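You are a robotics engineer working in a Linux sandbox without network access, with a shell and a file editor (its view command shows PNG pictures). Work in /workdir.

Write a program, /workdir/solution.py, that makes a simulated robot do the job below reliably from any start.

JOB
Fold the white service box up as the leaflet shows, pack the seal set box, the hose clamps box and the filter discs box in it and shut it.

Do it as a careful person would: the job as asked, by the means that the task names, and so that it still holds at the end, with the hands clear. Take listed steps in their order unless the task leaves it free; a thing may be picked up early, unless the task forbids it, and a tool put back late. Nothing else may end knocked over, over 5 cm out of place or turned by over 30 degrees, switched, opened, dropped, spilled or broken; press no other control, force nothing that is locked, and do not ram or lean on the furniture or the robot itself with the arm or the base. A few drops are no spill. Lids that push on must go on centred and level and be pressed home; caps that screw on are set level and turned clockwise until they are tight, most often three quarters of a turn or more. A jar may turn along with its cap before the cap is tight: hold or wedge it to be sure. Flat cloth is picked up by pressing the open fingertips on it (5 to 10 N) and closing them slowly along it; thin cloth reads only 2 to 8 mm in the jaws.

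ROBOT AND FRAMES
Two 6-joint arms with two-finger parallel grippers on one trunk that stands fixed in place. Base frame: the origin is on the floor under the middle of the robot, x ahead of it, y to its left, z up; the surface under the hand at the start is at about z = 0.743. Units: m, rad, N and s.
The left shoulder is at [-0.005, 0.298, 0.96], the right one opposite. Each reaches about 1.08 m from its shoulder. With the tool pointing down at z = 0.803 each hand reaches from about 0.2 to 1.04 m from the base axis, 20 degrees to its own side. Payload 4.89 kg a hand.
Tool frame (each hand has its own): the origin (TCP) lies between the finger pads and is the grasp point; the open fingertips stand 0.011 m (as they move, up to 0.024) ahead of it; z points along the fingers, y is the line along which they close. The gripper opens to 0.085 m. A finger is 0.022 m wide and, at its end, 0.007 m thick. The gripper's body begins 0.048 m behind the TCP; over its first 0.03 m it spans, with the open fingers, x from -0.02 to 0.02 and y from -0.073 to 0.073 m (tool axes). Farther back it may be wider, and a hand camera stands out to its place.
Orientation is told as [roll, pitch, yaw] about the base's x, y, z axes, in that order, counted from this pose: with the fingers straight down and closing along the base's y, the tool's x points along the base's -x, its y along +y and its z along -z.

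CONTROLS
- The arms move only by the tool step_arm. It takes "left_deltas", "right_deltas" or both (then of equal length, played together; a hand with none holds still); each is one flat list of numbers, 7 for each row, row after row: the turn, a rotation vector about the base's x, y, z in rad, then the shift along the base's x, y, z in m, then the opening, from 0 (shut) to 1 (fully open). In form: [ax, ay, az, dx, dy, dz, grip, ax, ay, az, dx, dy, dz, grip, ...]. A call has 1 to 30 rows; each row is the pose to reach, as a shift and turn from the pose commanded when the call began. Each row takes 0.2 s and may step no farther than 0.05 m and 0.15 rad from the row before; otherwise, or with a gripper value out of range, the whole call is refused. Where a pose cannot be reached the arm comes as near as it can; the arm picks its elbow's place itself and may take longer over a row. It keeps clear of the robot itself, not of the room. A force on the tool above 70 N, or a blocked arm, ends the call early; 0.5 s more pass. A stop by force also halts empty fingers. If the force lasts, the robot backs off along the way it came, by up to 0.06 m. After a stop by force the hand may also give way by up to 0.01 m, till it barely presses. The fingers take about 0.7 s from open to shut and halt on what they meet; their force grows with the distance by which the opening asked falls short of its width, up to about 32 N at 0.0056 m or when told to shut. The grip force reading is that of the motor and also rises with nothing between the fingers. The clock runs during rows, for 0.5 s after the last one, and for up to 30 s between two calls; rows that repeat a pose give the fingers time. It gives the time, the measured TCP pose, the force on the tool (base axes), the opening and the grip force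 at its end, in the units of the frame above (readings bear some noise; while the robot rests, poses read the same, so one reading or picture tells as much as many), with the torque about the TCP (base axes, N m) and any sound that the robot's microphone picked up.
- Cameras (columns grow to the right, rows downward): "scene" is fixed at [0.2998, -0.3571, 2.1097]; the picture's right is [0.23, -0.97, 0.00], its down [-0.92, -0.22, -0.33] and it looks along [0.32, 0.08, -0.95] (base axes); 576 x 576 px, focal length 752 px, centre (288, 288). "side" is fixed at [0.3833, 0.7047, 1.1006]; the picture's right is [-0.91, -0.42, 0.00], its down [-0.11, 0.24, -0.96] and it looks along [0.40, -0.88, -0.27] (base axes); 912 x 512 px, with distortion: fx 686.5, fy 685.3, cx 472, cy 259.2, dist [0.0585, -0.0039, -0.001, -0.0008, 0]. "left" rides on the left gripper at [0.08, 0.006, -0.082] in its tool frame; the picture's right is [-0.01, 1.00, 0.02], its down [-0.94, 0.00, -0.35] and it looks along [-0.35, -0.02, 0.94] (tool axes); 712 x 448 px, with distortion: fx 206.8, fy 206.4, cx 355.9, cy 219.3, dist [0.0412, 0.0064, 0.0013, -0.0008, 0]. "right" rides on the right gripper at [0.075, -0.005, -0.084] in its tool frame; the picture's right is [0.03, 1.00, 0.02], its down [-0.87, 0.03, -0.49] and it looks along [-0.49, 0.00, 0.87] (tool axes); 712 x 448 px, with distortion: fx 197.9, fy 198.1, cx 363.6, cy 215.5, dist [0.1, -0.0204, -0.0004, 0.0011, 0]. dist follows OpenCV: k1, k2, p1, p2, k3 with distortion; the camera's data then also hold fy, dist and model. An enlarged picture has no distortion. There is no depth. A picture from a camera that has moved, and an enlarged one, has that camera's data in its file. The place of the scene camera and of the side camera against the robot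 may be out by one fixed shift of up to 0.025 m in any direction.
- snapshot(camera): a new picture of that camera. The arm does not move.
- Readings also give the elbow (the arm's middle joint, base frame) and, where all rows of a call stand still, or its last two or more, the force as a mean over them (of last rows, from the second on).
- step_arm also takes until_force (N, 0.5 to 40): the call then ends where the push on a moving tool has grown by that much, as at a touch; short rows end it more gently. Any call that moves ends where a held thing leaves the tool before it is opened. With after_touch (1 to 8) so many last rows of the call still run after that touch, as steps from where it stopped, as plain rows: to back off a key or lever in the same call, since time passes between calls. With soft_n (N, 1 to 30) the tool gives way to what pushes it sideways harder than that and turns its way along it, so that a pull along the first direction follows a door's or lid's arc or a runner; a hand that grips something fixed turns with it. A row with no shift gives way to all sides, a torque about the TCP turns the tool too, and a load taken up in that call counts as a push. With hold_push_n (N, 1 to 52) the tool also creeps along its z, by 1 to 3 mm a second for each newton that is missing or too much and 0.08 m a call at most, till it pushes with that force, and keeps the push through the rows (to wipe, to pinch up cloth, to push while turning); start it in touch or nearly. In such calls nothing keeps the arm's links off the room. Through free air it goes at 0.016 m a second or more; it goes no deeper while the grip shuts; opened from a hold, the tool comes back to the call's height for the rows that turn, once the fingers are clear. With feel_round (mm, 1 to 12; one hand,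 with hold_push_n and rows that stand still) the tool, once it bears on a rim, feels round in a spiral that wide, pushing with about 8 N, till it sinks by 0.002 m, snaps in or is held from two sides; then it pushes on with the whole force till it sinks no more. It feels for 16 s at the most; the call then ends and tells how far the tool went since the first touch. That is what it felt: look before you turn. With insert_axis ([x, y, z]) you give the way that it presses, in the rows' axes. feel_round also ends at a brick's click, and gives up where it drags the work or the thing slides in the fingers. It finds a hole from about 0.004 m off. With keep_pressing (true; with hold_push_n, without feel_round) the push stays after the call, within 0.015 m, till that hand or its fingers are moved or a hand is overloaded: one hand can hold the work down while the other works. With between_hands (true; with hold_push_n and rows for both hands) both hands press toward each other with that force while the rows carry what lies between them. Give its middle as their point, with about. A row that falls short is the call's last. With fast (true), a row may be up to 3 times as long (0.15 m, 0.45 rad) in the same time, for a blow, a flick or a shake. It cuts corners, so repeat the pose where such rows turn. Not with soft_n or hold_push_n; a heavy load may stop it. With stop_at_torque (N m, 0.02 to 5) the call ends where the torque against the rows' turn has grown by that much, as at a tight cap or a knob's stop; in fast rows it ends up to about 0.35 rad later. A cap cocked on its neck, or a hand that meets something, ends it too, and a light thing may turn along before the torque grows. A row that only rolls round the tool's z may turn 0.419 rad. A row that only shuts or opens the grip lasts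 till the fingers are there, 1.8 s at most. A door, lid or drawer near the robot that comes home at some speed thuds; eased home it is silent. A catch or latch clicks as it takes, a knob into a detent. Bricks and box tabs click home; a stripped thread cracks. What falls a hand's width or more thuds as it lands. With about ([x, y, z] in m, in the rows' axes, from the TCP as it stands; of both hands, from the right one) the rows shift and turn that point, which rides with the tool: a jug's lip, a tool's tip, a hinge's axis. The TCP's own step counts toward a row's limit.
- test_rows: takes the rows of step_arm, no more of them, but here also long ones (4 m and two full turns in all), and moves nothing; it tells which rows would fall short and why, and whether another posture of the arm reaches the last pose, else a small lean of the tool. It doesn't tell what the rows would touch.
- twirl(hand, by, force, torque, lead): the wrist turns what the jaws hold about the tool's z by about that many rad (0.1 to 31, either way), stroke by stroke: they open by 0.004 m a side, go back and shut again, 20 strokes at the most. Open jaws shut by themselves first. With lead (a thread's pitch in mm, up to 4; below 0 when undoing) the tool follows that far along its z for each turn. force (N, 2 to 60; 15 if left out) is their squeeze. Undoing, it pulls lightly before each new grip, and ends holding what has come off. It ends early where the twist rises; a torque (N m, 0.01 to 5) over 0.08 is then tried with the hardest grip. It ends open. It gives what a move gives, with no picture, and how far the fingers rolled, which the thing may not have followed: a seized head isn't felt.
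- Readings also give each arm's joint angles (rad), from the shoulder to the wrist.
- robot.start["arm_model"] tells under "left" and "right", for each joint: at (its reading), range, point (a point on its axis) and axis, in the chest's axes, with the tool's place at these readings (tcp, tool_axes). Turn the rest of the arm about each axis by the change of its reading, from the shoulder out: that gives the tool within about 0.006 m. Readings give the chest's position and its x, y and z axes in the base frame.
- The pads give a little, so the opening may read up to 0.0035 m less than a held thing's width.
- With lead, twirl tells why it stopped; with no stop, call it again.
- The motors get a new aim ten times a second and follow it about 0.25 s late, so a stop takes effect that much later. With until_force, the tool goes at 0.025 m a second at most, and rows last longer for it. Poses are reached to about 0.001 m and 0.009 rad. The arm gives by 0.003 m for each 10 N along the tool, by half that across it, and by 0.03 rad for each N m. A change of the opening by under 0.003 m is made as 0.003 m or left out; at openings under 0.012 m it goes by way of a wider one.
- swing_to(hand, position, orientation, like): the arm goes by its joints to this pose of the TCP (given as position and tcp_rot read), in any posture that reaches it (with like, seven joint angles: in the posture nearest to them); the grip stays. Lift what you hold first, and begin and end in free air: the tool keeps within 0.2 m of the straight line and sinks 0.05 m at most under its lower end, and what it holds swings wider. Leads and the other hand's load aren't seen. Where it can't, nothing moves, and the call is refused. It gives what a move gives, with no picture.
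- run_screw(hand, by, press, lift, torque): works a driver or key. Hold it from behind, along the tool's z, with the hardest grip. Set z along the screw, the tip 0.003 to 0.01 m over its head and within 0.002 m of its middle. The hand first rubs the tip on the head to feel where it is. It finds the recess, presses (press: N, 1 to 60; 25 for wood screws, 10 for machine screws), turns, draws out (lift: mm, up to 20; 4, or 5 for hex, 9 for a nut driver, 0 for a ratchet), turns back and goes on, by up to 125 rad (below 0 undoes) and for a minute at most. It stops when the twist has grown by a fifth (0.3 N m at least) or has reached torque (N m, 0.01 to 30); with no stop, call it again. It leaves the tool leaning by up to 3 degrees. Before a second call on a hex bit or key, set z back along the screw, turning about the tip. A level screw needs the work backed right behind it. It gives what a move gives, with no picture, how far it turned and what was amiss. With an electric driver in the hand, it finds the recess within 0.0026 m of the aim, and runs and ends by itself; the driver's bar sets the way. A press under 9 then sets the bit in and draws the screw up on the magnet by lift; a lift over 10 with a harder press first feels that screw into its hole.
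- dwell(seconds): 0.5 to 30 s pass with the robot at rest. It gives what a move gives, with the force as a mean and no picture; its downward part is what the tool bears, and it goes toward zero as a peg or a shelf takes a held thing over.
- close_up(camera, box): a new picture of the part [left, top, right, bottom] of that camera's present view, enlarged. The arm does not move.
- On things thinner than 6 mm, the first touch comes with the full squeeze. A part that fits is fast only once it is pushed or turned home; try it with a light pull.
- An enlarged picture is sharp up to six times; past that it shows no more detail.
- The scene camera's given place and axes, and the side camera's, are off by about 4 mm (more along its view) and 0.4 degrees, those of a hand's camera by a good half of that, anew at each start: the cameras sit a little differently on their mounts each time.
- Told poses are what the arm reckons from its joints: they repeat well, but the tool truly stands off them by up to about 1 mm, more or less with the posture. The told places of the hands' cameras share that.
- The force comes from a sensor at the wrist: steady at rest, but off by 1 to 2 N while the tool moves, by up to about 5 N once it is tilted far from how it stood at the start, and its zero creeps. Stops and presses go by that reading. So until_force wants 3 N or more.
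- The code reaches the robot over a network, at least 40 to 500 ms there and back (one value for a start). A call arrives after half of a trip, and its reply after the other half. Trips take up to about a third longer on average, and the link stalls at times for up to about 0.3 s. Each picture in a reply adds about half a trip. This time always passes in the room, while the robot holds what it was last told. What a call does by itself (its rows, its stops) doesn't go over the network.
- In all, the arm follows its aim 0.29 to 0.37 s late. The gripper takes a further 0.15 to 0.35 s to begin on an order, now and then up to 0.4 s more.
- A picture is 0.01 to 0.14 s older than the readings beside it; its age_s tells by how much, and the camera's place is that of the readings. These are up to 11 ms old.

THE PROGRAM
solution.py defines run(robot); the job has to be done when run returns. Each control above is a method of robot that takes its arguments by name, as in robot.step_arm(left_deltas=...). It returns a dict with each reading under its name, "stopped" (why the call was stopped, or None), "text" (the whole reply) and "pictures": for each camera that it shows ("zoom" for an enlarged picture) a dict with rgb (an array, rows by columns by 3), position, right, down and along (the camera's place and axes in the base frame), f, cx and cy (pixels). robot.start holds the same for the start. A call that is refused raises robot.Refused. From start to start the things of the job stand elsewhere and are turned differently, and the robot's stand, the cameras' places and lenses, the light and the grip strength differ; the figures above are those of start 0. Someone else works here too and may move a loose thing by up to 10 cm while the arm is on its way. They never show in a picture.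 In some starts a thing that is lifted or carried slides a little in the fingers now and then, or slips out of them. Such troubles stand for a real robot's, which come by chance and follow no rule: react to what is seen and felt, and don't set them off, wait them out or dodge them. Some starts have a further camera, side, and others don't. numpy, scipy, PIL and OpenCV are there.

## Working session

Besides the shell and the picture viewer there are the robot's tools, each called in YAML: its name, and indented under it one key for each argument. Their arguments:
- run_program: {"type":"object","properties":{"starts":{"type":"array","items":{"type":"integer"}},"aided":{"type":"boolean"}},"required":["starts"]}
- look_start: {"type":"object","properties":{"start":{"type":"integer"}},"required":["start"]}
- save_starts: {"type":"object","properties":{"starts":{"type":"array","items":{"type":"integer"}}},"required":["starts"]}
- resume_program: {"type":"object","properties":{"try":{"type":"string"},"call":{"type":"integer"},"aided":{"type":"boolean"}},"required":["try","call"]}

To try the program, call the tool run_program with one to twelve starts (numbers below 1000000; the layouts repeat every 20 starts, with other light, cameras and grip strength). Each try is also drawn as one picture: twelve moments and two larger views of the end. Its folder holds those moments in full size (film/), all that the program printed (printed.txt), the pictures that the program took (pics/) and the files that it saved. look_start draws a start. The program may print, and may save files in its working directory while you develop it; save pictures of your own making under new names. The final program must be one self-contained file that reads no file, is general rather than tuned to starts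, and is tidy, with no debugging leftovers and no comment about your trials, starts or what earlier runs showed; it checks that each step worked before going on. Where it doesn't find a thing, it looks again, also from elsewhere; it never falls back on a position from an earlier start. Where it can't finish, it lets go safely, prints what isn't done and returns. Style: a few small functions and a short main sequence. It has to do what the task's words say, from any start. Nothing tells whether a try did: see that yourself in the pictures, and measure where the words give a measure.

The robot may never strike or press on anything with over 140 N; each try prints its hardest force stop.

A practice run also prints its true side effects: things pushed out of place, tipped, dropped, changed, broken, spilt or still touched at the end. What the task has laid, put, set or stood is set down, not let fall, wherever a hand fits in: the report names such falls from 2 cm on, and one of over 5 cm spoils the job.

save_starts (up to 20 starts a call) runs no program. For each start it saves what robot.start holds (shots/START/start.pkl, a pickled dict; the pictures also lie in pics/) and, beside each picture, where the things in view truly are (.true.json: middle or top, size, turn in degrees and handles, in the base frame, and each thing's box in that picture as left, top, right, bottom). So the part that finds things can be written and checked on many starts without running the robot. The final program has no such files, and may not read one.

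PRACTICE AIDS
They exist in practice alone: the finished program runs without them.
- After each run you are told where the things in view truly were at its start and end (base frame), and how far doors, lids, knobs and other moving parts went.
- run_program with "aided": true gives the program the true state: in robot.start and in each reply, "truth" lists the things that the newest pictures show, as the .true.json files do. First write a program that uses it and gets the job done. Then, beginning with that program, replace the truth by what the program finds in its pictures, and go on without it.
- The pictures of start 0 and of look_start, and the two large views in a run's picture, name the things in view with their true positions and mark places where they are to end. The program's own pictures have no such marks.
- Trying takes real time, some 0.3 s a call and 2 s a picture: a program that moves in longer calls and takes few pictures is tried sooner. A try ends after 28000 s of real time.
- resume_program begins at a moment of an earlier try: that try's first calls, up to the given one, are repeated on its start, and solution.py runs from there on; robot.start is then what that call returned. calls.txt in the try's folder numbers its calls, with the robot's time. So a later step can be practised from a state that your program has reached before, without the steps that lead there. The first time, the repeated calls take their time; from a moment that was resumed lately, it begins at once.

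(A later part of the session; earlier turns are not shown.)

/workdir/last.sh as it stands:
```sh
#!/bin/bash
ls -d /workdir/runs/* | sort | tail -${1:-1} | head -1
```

View /workdir/runs/084_start100/film.png

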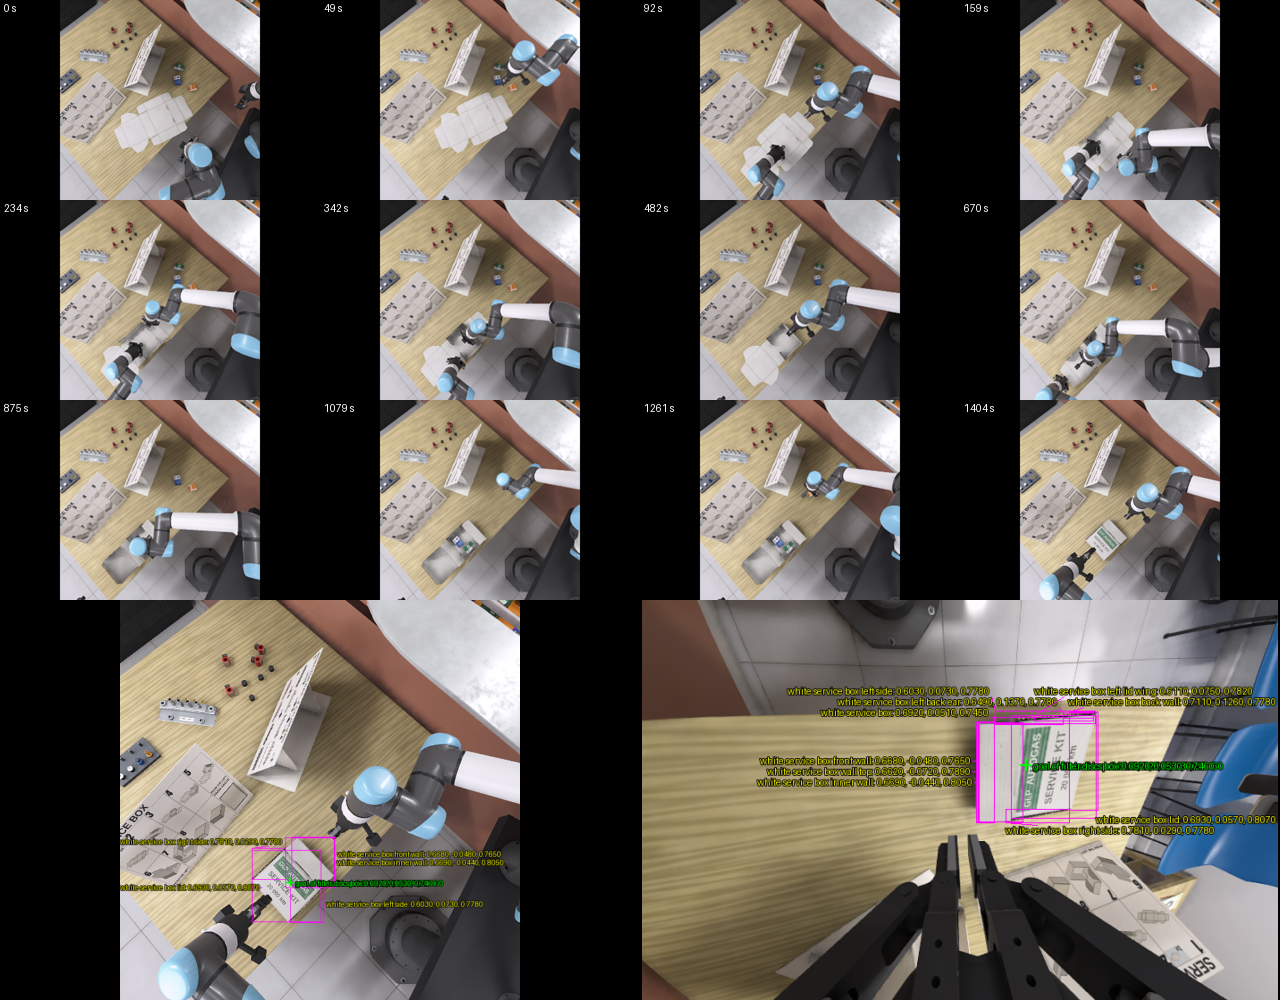

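```bash
cd /workdir; wc -l runs/084_start100/calls.txt; head -5 runs/084_start100/calls.txt | cut -c1-300; grep -n -i "click\|heard\|stop" runs/084_start100/calls.txt | cut -c1-260; for s in 101 102 103 104 105 106 107 108 109; do echo $s; grep -i "click" runs/*_start$s/calls.txt | cut -c1-200; done; ls runs/084_start100/pics | grep png | tr '\n' ' '
```

```text
541 runs/084_start100/calls.txt
1 6.5 s step_arm
2 6.7 s snapshot
3 11.0 s step_arm
4 11.2 s snapshot
5 15.6 s step_arm
101
102
103
104
105
106
107
108
109
000_left.png 000_right.png 000_scene.png 000_side.png 003_left.png 005_left.png 008_left.png 011_left.png 013_left.png 016_right.png 018_right.png 021_right.png 024_right.png 032_left.png 033_right.png 040_right.png 050_right.png 069_right.png 077_right.png 095_right.png 104_right.png 112_right.png 114_right.png 121_right.png 130_left.png 140_left.png 143_left.png 152_left.png 161_right.png 178_right.png 181_right.png 197_right.png 206_left.png 217_left.png 228_left.png 230_left.png 243_left.png 246_left.png 260_left.png 262_left.png 277_left.png 285_left.png 288_right.png 290_right.png 292_right.png 322_right.png 324_right.png 326_right.png 349_left.png 350_right.png 361_right.png 364_right.png 366_right.png 368_right.png 394_right.png 396_right.png 398_right.png 424_left.png 425_right.png 436_right.png 439_right.png 441_right.png 443_right.png 490_right.png 492_right.png 494_right.png 525_right.png 527_right.png 529_right.png 555_left.png 556_right.png 562_right.png 566_left.png 572_left.png 573_right.png 592_left.png 594_left.png 
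```

```bash
cd /workdir; cat src/10_motion.py src/30_hands.py src/70_main.py
```

```text
"""Folds the white service box as its leaflet shows, packs the three small boxes in it and shuts it.

One hand pins the card while the other bends a panel past its place, to which it springs back. After each step a
hand's camera finds the box anew and measures the fold. Lengths are in mm, angles in degrees, forces in N.
"""
import re
import warnings
from contextlib import suppress
from itertools import product

import cv2
import numpy as np
from scipy import ndimage, optimize
from scipy.spatial.transform import Rotation

HANDS = ('left', 'right')
POINTING_DOWN = np.diag([-1.0, 1.0, -1.0])
X, Y, Z = np.eye(3)
FULL_GAP = 85.0
PARTED = 24.0
HALF_FINGER = 11.0
ARM_BASE = {'left': np.array([60, 420, 960]), 'right': np.array([60, -420, 960])}
TABLE_WIDTH = 1200
ROUGH_LEVEL = 743
MOST_ROLL = 165


class Failed(Exception):
    """A step that could not be done."""


def sin(degrees):
    return np.sin(np.radians(degrees))


def cos(degrees):
    return np.cos(np.radians(degrees))


def unit(vector):
    return np.asarray(vector, float) / np.linalg.norm(vector)


def turn(axis, degrees):
    return Rotation.from_rotvec(unit(axis) * np.radians(degrees)).as_matrix()


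def other(hand):
    return HANDS[hand == 'left']


def finger_length(gap):
    """How far the fingertips stand ahead of the TCP at this opening."""
    return np.sqrt(57.5 ** 2 - (gap / 2 - 6) ** 2) - 33.2


class Pose:
    """A hand's pose in the base frame: the point between the fingertips, the tool's axes, the opening."""

    def __init__(self, tip, axes, gap):
        self.tip, self.axes, self.gap = np.asarray(tip, float), axes, gap
        self.tcp = self.tip - axes[:, 2] * finger_length(gap)
        self.wrist = self.tcp - axes[:, 2] * 242

    def shifted(self, by):
        return Pose(self.tip + by, self.axes, self.gap)

    def opened(self, gap):
        return Pose(self.tip, self.axes, gap)

    def jaws(self, gap):
        """The pose that only the jaws' moving leads to."""
        return Pose(self.tcp + self.axes[:, 2] * finger_length(gap), self.axes, gap)

    def way_to(self, goal, step):
        """Poses along the straight way to the goal, one for each row."""
        spin = Rotation.from_matrix(goal.axes @ self.axes.T).as_rotvec()
        angle = np.linalg.norm(spin)
        length = np.linalg.norm(goal.tip - self.tip) + abs(finger_length(goal.gap) - finger_length(self.gap))
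        rows = int(np.ceil(max(1, length / step, angle / 0.13) - 0.05))
        return [Pose(self.tip + (goal.tip - self.tip) * t, Rotation.from_rotvec(spin * t).as_matrix() @ self.axes,
                     self.gap + (goal.gap - self.gap) * t) for t in np.arange(1, rows + 1) / rows]

    def way_through(self, goals, step):
        poses = [self]
        for goal in goals:
            poses += poses[-1].way_to(goal, step)
        return poses[1:]


def forearm(hand, pose):
    """The forearm's end when its hand has this pose, and the direction across the plane in which the arm bends."""
    inward = 1 if hand == 'right' else -1
    x, y, _ = pose.wrist - ARM_BASE[hand]
    aside = turn(Z, np.degrees(np.arctan2(y, x) - inward * np.arcsin(min(1, 134 / np.hypot(x, y))))) @ Y
    return pose.wrist - 127 * inward * aside - 100 * unit(np.cross(pose.axes[:, 2], aside)), aside


def spare_reach(hand, pose):
    """How much nearer to its base and how much farther from it the arm could hold this pose."""
    return (np.hypot(*(pose.wrist - ARM_BASE[hand])[:2]) - 275,
            810 - np.linalg.norm(forearm(hand, pose)[0] - ARM_BASE[hand]))


def roll(hand, pose):
    """The angle of the arm's last joint at this pose."""
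    x, y, _ = forearm(hand, pose)[1] @ pose.axes
    return np.degrees(np.arctan2(x, y))


class Rig:
    """The robot, with its last reading and the poses that its hands were told."""

    def __init__(self, robot):
        self.robot, self.reading, self.table = robot, robot.start, None
        self.trim = {hand: np.zeros(6) for hand in HANDS}
        self.told = {hand: self.measured(hand) for hand in HANDS}

    def measured(self, hand):
        axes = Rotation.from_euler('xyz', self.reading[hand + '_tcp_rot']).as_matrix() @ POINTING_DOWN
        gap = float(np.clip(1000 * self.reading[hand + '_width'], 0, FULL_GAP))
        return Pose(1000 * np.array(self.reading[hand + '_position']) + axes[:, 2] * finger_length(gap), axes, gap)

    def force(self, hand):
        return np.array(self.reading.get(hand + '_mean force', self.reading[hand + '_ft_force']))

    def room(self, pose):
        """How far the right forearm stays clear of the ledge over the table's right end when its hand has this pose."""
        end, aside = forearm('right', pose)
        reach = end - ARM_BASE['right']
        rise = np.degrees(np.arccos(min(1, (reach @ reach + 425 ** 2 - 392 ** 2) / 850 / np.linalg.norm(reach))))
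        elbow = ARM_BASE['right'] + turn(aside, -rise) @ unit(reach) * 425
        _, along, height = self.table.local(np.vstack([np.linspace(end, elbow, 14), end - 20 * aside])).T
        inside = along + TABLE_WIDTH
        from_ledge = np.hypot((inside - 125).clip(0), (np.abs(height - 377) - 30).clip(0))
        return min(from_ledge.min(), inside[height < 377].min(initial=np.inf)) - 75

    def rows(self, hand, poses):
        start = self.told[hand]
        if hand == 'right' and self.table and min(map(self.room, poses)) < min(-5, self.room(start) - 5):
            raise Failed('the right arm would come too near the wall')
        return [float(number) for pose in poses for number in (
            *Rotation.from_matrix(pose.axes @ start.axes.T).as_rotvec(),
            *(pose.tcp - start.tcp) / 1000, np.clip(pose.gap / FULL_GAP, 0, 1))]

    def follow(self, ways, **options):
        """Takes hands through their poses together, one for each row; tells whether an awaited touch ended that."""
        while any(ways.values()):
            self.reading = self.robot.step_arm(
                **{hand + '_deltas': self.rows(hand, way[:30]) for hand, way in ways.items()}, **options)
            text = self.reading['text']
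            row = re.search(r'stopped in row (\d+)', text)
            done = int(row[1]) if row else 30
            self.told.update({hand: way[:done][-1] for hand, way in ways.items()})
            ways = {hand: way[done:] for hand, way in ways.items()}
            if self.reading['stopped'] or 'short by' in text:
                self.told = {hand: self.measured(hand).jaws(self.told[hand].gap) for hand in HANDS}
                if self.reading['stopped'] and 'until_force' in options:
                    return True
                if 'left the tool' not in text:
                    raise Failed(self.reading['stopped'] or 'a pose is out of reach')
        return False

    def move(self, hand, *goals, step=40, **options):
        return self.follow({hand: self.told[hand].way_through(goals, step)}, **options)

    def wait(self, seconds):
        self.reading = self.robot.dwell(seconds=seconds)


class Box:
    """The box's frame: origin on the table under the floor's middle, x away from the robot, y toward the lid."""

    def __init__(self, origin, heading, folds=()):
        self.folds = dict(folds)
        self.place(origin, heading)

    def place(self, origin, heading):
        self.origin, self.heading = np.array(origin, float), heading
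        to_lid = turn(Z, heading) @ Y
        away = np.cross(to_lid, Z) * np.sign(to_lid[1])
        self.axes = np.column_stack([away, to_lid, Z])
        self.lid_hand, self.front_hand = HANDS if to_lid[1] > 0 else HANDS[::-1]

    def world(self, points):
        return self.origin + np.asarray(points, float) @ self.axes.T

    def local(self, points):
        return (np.asarray(points, float) - self.origin) @ self.axes

    def side_of(self, hand):
        """The direction in which this hand's arm lies."""
        return Y if hand == self.lid_hand else -Y

    def pose(self, tip, up=Z, camera=-X, gap=0):
        """The pose with the fingertips at tip, the wrist toward up and the hand's camera toward camera."""
        along, across = -self.axes @ unit(up), self.axes @ camera
        across = unit(across - along * (across @ along))
        return Pose(self.world(tip), np.column_stack([across, np.cross(along, across), along]), gap)


def leaning(toward, degrees):
    return Z * cos(degrees) + toward * sin(degrees)



def attainable(rig, hand, pose):
    """The pose, shifted as far as it takes to bring it within the arm's reach and off the wall."""
    for _ in range(100):
        (near, far), outward = spare_reach(hand, pose), unit((pose.wrist - ARM_BASE[hand]) * [1, 1, 0])
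        if hand == 'right' and rig.table and rig.room(pose) < -2:
            pose = pose.shifted(rig.table.axes @ Y * 4)
        elif min(near, far) < 0:
            pose = pose.shifted(outward * (4 if near < 0 else -4))
        else:
            break
    return pose


def travel(rig, box, hand, goal, height=140, step=40):
    """Up, across at this height over the table, and down to the goal."""
    level = box.origin[2] + height
    start, end = [pose.shifted(Z * max(0, level - pose.tip[2])) for pose in (rig.told[hand], goal)]
    way = [start, end, end, end, goal]
    if abs(roll(hand, start) - roll(hand, end)) > 120:
        middle = Pose((start.tip + end.tip) / 2, POINTING_DOWN, goal.gap)
        way.insert(1, middle)
    rig.move(hand, *[attainable(rig, hand, pose) for pose in rig.told[hand].way_through(way, step)], step=step)


def stand_by(rig, box, hand):
    own = box.side_of(hand)
    travel(rig, box, hand, box.pose(Y * 85 + own * 305 + Z * 230, leaning(own, 15)), 230)


def loosen(rig, hand):
    rig.move(hand, rig.told[hand].jaws(min(rig.measured(hand).gap + 7, FULL_GAP)))


def look(rig, camera):
    return View(rig, camera, rig.robot.snapshot(camera=camera)['pictures'][camera])


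def look_at(rig, box, hand, target, up, camera=-X, distance=200):
    travel(rig, box, hand, box.pose(target + up * distance, up, camera, FULL_GAP))
    return look(rig, hand)


def fit_shape(rig, box, place, view, expected):
    """The box as the picture shows it near this place, with the expected folds measured, and how well it fits."""
    guess = Box(place.origin, place.heading, {**box.folds, **expected})
    align(rig, guess, [view], (10, 6, 4))
    for name in expected:
        guess.folds[name] = measure_fold(view, guess, name, box.folds.get(name, 0))
    return guess, align(rig, guess, [view], (6, 3, 3))


def search_around(rig, box, view, expected, turns):
    """The place, within a hand's width of its last one, at which the box's former or expected shape fits best."""
    shifts, shapes = np.arange(-96, 97, 24), [box.folds] + [{**box.folds, **expected}] * bool(expected)
    guesses = [Box(box.world([x, y, 0]), box.heading + angle, folds)
               for x, y, angle, folds in product(shifts, shifts, turns, shapes)]
    return max(guesses, key=lambda guess: align(rig, guess, [view], (18, 14, 10, 6, 4)))


def inspect(rig, box, hand, y=0, expected=()):
    """Looks at the box from above, finds its place anew and measures the folds that are expected to have changed."""
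    place, expected = box, dict(expected)
    for lean, distance, least in ((20, 200, 0.47), (14, 300, 1), (20, 200, 0.45), (14, 240, 0.42), (20, 200, 0.38)):
        view = look_at(rig, place, hand, np.array([0, y, 25]), leaning(box.side_of(hand), lean), -X, distance)
        guess, fit = fit_shape(rig, box, place, view, expected)
        rep_box(rig, box, guess, expected, fit)  #dbg
        if fit < 0.62:
            turns = (0,) if fit > 0.47 else (-20, -10, 0, 10, 20)
            rival, rival_fit = fit_shape(rig, box, search_around(rig, box, view, expected, turns), view, expected)
            if rival_fit > max(fit + 0.08, 0.45):
                place = rival
                print('   rival %.2f' % rival_fit, box.local(rival.origin))  #dbg
                continue
        if fit > least:
            box.place(guess.origin, guess.heading)
            box.folds = guess.folds
            return view
    raise Failed('the box was lost from sight')


def still_there(rig, box):
    """Whether the hands' cameras, from where they are, show the box at its last place."""
    guess = Box(box.origin, box.heading, box.folds)
    fit = align(rig, guess, [look(rig, hand) for hand in HANDS])
    print('   still %.2f' % fit, box.local(guess.origin))  #dbg
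    return fit > 0.3 and np.linalg.norm(guess.origin - box.origin) < 8


def bear_on(rig, box, hand, touch, newtons, height=140):
    """Sets the fingers down at a pose and presses straight down."""
    travel(rig, box, hand, touch.shifted(Z * 10), height)
    free = rig.force(hand)
    rig.move(hand, touch.shifted(-Z * newtons / 5), step=3)
    for _ in range(4):
        spare = rig.force(hand) - free - Z * newtons
        if np.abs(spare).max() < 4:
            break
        rig.move(hand, rig.told[hand].shifted(spare / [5, 5, 3]), step=2)
    if abs(rig.measured(hand).tip[2] - touch.tip[2]) > 4: print('   bear', rig.measured(hand).tip[2] - touch.tip[2])  #dbg
    if abs(rig.measured(hand).tip[2] - touch.tip[2]) > 10:
        raise Failed('the card was not felt where it was seen')


def on_card(box, hand, point, lean, camera=1):
    """The pose with an edge of the shut fingertips on a point and the hand leaning to its own side."""
    own = box.side_of(hand)
    return box.pose(point - leaning(own, lean + 90) * HALF_FINGER, leaning(own, lean), own * camera)


def hold(rig, box, hand, pose, y=0):
    """Pins the card to the table, unless the hand does so already, and has the other hand see that it stayed."""
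    there = np.linalg.norm(rig.measured(hand).wrist - pose.wrist) < 12
    if not there:
        stand_by(rig, box, other(hand))
    if not there or rig.force(hand)[2] < 20:
        bear_on(rig, box, hand, pose, 32, 0 if there else 140)
    origin = box.origin
    inspect(rig, box, other(hand), y)
    if np.linalg.norm(box.origin - origin) > 10:
        raise Failed('the box has moved')


def hold_floor(rig, box, hand, x, y, lean):
    hold(rig, box, hand, on_card(box, hand, [x, y, 3], lean))


STEPS = [*[('raise a side wall', fold_side, side) for side in (1, -1)],
         *[('fold an ear in', fold_ear, side, end) for end in (-1, 1) for side in (1, -1)],
         ('raise the front wall', raise_front), ('lock the inner wall', roll_over),
         ('raise the back wall', raise_back), ('lay the lid down', lay_lid_down),
         *[('fold a wing in', fold_wing, side) for side in (1, -1)],
         ('fold the flap in', fold_flap), ('set the tray down', set_tray_down),
         *[('pack the ' + name, pack, name) for name in CARTONS], ('shut the lid', shut)]


def unload(rig):
    """Sets down what the right hand still holds."""
    if holding(rig):
        pose = rig.told['right']
        below = attainable(rig, 'right', pose.shifted(-Z * rig.table.local(pose.tip)[2]))
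        rig.move('right', below, step=5, until_force=4)
        loosen(rig, 'right')


def insist(rig, box, what, step, *details):
    """Does a step until it is seen to have worked."""
    for _ in range(4):
        try:
            if step(rig, box, *details):
                return
            print(f'The try to {what} did not work.')
        except (Failed, rig.robot.Refused) as trouble:
            print(f'The try to {what} broke off: {trouble}.')
            unload(rig)
    raise Failed(f'could not {what}')


def let_go(rig):
    """Lifts both hands clear."""
    for hand in HANDS:
        with suppress(Failed):
            loosen(rig, hand)
            pose = rig.told[hand]
            travel(rig, Box([0, 0, ROUGH_LEVEL], 0), hand, pose.shifted(Z * max(0, ROUGH_LEVEL + 230 - pose.tip[2])))


def run(robot):
    warnings.filterwarnings('ignore', 'Mean of empty slice|All-NaN')
    rig, left = Rig(robot), list(STEPS)
    RIG[:] = [rig]  #dbg
    try:
        box, views = survey(rig)
        make_room(rig, box, views)
        while left:
            insist(rig, box, *left[0])
            left.pop(0)
        print('The box is folded, packed and shut.')
    except (Failed, robot.Refused) as trouble:
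        print(f'Stopped: {trouble}. Not done: ' + ', '.join(step[0] for step in left) + '.')
    let_go(rig)
```

```bash
cd /workdir; cat my/mont.py; P=runs/084_start100/pics; python3 my/mont.py /tmp/m.png 3 640 $P/178_right.png $P/181_right.png $P/197_right.png $P/206_left.png $P/217_left.png $P/228_left.png $P/285_left.png $P/349_left.png $P/350_right.png $P/361_right.png $P/436_right.png $P/562_right.png; cat runs/084_start100/calls.txt | awk '{printf "%s:%s:%s ", $1,$2,substr($4,1,2)}' | cut -c1-4000
```

```text
import sys,cv2,numpy as np
# mont.py out cols width files...
out,cols,w=sys.argv[1],int(sys.argv[2]),int(sys.argv[3]); fs=sys.argv[4:]
ims=[cv2.imread(f) for f in fs]
ims=[cv2.resize(i,(w,int(i.shape[0]*w/i.shape[1])),interpolation=cv2.INTER_AREA) for i in ims]
for i,f in zip(ims,fs): cv2.putText(i,f.split('/')[-1][:-4],(4,16),0,0.55,(0,0,255),2)
rows=[]
for k in range(0,len(ims),cols):
    r=ims[k:k+cols]; h=max(i.shape[0] for i in r); o=np.zeros((h,w*cols,3),np.uint8)
    for j,i in enumerate(r): o[:i.shape[0],j*w:j*w+w]=i
    rows.append(o)
cv2.imwrite(out,np.vstack(rows))
1:6.5:st 2:6.7:sn 3:11.0:st 4:11.2:sn 5:15.6:st 6:15.8:sn 7:22.8:st 8:23.0:sn 9:27.4:st 10:27.6:sn 11:33.1:st 12:33.3:sn 13:37.7:st 14:37.9:sn 15:42.3:st 16:42.5:sn 17:48.6:st 18:48.8:sn 19:56.4:st 20:58.1:st 21:62.4:st 22:64.0:st 23:65.1:st 24:65.3:sn 25:65.6:sn 26:72.6:st 27:74.3:st 28:78.6:st 29:81.6:st 30:81.8:sn 31:84.8:st 32:89.5:st 33:91.6:st 34:93.0:st 35:94.3:st 36:97.9:st 37:98.1:sn 38:102.0:st 39:103.6:st 40:104.7:st 41:106.7:st 42:107.8:st 43:111.7:st 44:118.3:st 45:120.0:st 46:122.6:st 47:129.5:st 48:135.2:dw 49:138.1:st 50:141.1:st 51:141.3:sn 52:144.2:st 53:147.3:st 54:149.3:st 55:151.0:st 56:152.0:st 57:154.7:st 58:155.0:sn 59:158.6:st 60:160.2:st 61:161.3:st 62:163.4:st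 63:164.4:st 64:168.3:st 65:175.0:st 66:176.4:st 67:179.0:st 68:185.9:st 69:191.6:dw 70:194.5:st 71:197.6:st 72:197.8:sn 73:200.7:st 74:203.6:st 75:205.6:st 76:207.1:st 77:208.3:st 78:209.4:st 79:212.0:st 80:212.2:sn 81:219.0:st 82:225.5:st 83:230.2:dw 84:234.4:st 85:239.9:st 86:240.1:sn 87:242.2:st 88:242.4:sn 89:245.7:st 90:252.2:st 91:256.9:dw 92:261.1:st 93:265.2:st 94:265.4:sn 95:270.9:st 96:276.7:st 97:278.7:st 98:280.4:st 99:281.6:st 100:285.9:st 101:286.1:sn 102:293.1:st 103:294.4:st 104:300.8:st 105:305.5:dw 106:309.7:st 107:315.2:st 108:317.6:st 109:320.7:st 110:320.9:sn 111:323.0:st 112:323.2:sn 113:326.4:st 114:332.9:st 115:337.6:dw 116:342.0:st 117:346.0:st 118:348.5:st 119:351.5:st 120:351.7:sn 121:357.2:st 122:363.0:st 123:365.1:st 124:366.7:st 125:367.9:st 126:369.0:st 127:372.6:st 128:372.7:sn 129:377.8:st 130:379.4:st 131:381.4:st 132:385.3:st 133:392.1:st 134:394.1:st 135:395.8:st 136:399.2:st 137:406.1:st 138:409.0:st 139:412.6:st 140:417.3:dw 141:421.4:st 142:425.6:st 143:425.8:sn 144:427.9:st 145:428.1:sn 146:430.9:st 147:436.6:st 148:442.0:st 149:447.7:st 150:449.4:st 151:454.1:dw 152:458.8:dw 153:460.2:st 154:462.9:st 155:467.4:st 156:469.4:st 157:470.9:st 158:471.9:st 159:476.6:st 160:476.8:sn 161:482.3:st 162:486.2:st 163:488.3:st 164:489.9:st 165:491.2:st 166:492.2:st 167:495.7:st 168:495.9:sn 169:500.7:st 170:502.3:st 171:504.4:st 172:505.5:st 173:509.3:st 174:516.2:st 175:521.9:st 176:528.0:st 177:532.2:st 178:532.4:sn 179:535.5:st 180:541.1:st 181:546.0:st 182:547.8:st 183:549.9:st 184:551.6:st 185:552.8:st 186:554.0:st 187:556.3:st 188:556.5:sn 189:558.5:st 190:558.7:sn 191:562.3:st 192:564.0:st 193:566.0:st 194:569.9:st 195:576.3:st 196:577.8:st 197:580.5:st 198:587.3:st 199:593.0:dw 200:595.8:st 201:598.9:st 202:599.0:sn 203:601.1:st 204:601.3:sn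 205:604.9:st 206:606.6:st 207:607.6:st 208:609.6:st 209:613.5:st 210:620.0:st 211:621.4:st 212:624.2:st 213:631.1:st 214:636.8:dw 215:639.7:st 216:642.7:st 217:642.9:sn 218:644.9:st 219:645.1:sn 220:649.9:st 221:651.6:st 222:653.6:st 223:654.7:st 224:655.7:st 225:659.7:st 226:666.3:st 227:667.8:st 228:670.4:st 229:677.3:st 230:683.0:dw 231:685.8:st 232:690.5:st 233:690.7:sn 234:693.1:st 235:696.3:st 236:699.4:st 237:704.2:st 238:709.5:st 239:713.5:st 240:713.7:sn 241:716.9:st 242:719.7:st 243:719.9:sn 244:728.1:st 245:728.3:sn 246:737.3:st 247:737.5:sn 248:740.4:st 249:742.7:st 250:744.1:st 251:746.2:st 252:747.8:st 253:749.9:st 254:751.9:st 255:754.0:st 256:756.0:st 257:757.9:st 258:759.7:st 259:761.3:st 260:763.2:st 261:765.0:st 262:767.1:st 263:768.9:st 264:770.5:st 265:772.4:st 266:774.0:st 267:776.1:st 268:777.5:st 269:781.2:st 270:782.9:st 271:785.2:st 272:786.6:st 273:787.9:st 274:792.8:st 275:793.0:sn 276:801.2:st 277:801.4:sn 278:807.9:st 279:808.1:sn 280:811.2:st 281:813.5:st 282:815.1:st 283:817.2:st 284:819.0:st 285:820.9:st 286:823.0:st 287:824.9:st 288:826.9:st 289:828.5:st 290:830.4:st 291:832.2:st 292:834.1:st 293:836.0:st 294:837.6:st 295:839.7:st 296:841.5:st 297:843.4:st 298:845.5:st 299:846.9:st 300:852.4:st 301:852.6:sn 302:852.9:sn 303:857.5:st 304:860.2:st 305:861.6:st 306:863.9:st 307:868.3:st 308:870.4:st 309:873.3:st 310:874.7:st 311:877.1:st 312:877.3:sn 313:884.0:st 314:885.8:st 315:886.0:sn 316:894.7:st 317:894.9:sn 318:903.1:st 319:903.3:sn 
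```

View /tmp/m.png

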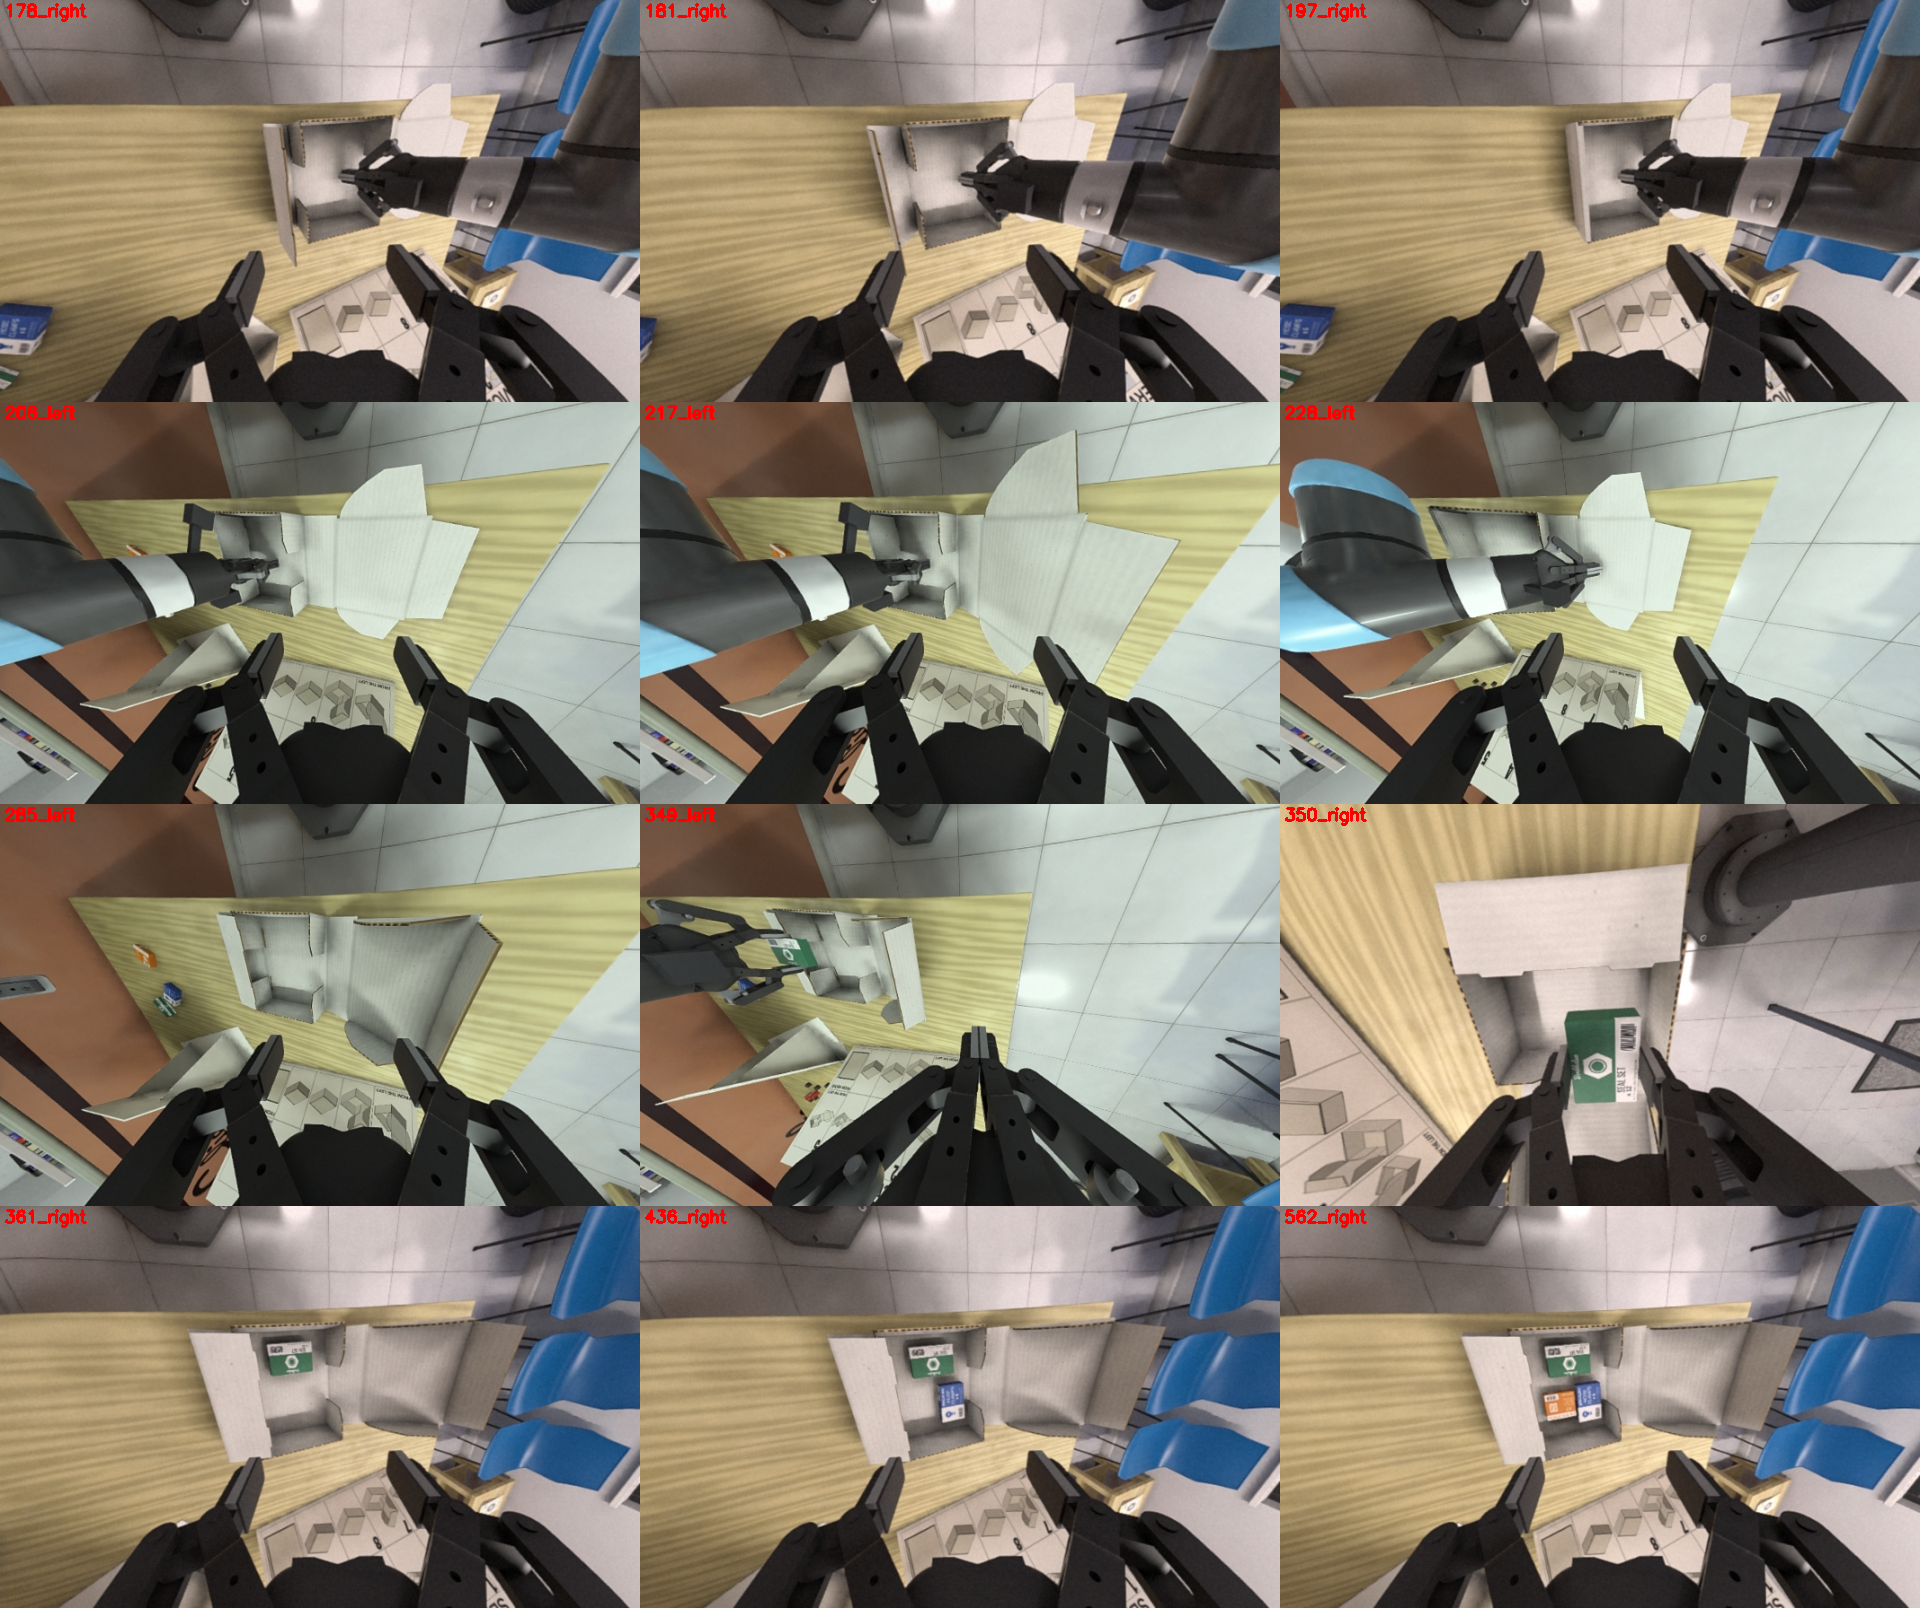

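```bash
cd /workdir; cat d.sh f.sh s.sh; ls dev; cat dev/t.py; cat dev/dbg.py 2>/dev/null | head -150
```

```text
#!/bin/bash
cd /workdir; cat src/[0-8]*.py dev/aid.py dev/res.py dev/t.py > solution.py
#!/bin/bash
# final build
cd /workdir; cat src/[0-8]*.py | grep -v '#dbg' > solution.py; python3 - <<'P'
import ast,re,collections
s=open('solution.py').read(); t=ast.parse(s)
words=collections.Counter(re.findall(r'\w+',s))
for n in ast.walk(t):
    if isinstance(n,(ast.FunctionDef,ast.ClassDef)) and words[n.name]<2 and n.name!='run': print('unused def',n.name)
    if isinstance(n,ast.Attribute) and isinstance(n.ctx,ast.Store) and not any(isinstance(m,ast.Attribute) and m.attr==n.attr and isinstance(m.ctx,ast.Load) for m in ast.walk(t)): print('unused attr',n.attr)
    if isinstance(n,(ast.FunctionDef,ast.Module)):
        st={m.id for m in ast.walk(n) if isinstance(m,ast.Name) and isinstance(m.ctx,ast.Store)}|({a.arg for a in n.args.args} if hasattr(n,'args') else set())
        ld={m.id for m in ast.walk(n) if isinstance(m,ast.Name) and isinstance(m.ctx,ast.Load)}
        if st-ld-{'_'}: print('unused',getattr(n,'name','module'),st-ld-{'_'})
print(len(s.split('\n')),'lines; longest',max(map(len,s.split('\n'))),'; >125:',sum(len(l)>125 for l in s.split('\n')))
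P
#!/bin/bash
# summary of the last run's tries
cd /workdir; n=${1:-$(basename $(./last.sh) | cut -c1-3)}
for d in runs/${n}_*; do echo "== $d $(tail -1 $d/calls.txt)"; grep -v '^ *$' $d/printed.txt | grep -E '!|try to|Stopped|CRASH|Error|File|put False|slope|rival|bear|still 0\.[0-4]|fit 0\.[0-4]' | grep -v 'heard: click' | sed 's/B=.*//' | cut -c1-170; done
aid.py
e1.py
e2.py
lib0.py
res.py
t.py
trial=None
```

```bash
cd /workdir; python3 - <<'E'
import cv2,numpy as np
P='runs/084_start100/pics/'
o=[]
for n,(x,y) in (('181_right',(230,110)),('197_right',(290,110)),('206_left',(190,100)),('217_left',(190,100)),('228_left',(140,90)),('277_left',(140,90))):
    i=cv2.imread(P+n+'.png')[y:y+180,x:x+200]
    o.append(cv2.resize(i,None,fx=3,fy=3,interpolation=cv2.INTER_CUBIC))
cv2.imwrite('/tmp/m.png',np.vstack([np.hstack(o[:3]),np.hstack(o[3:])]))
E
```

```text
(no output)
```

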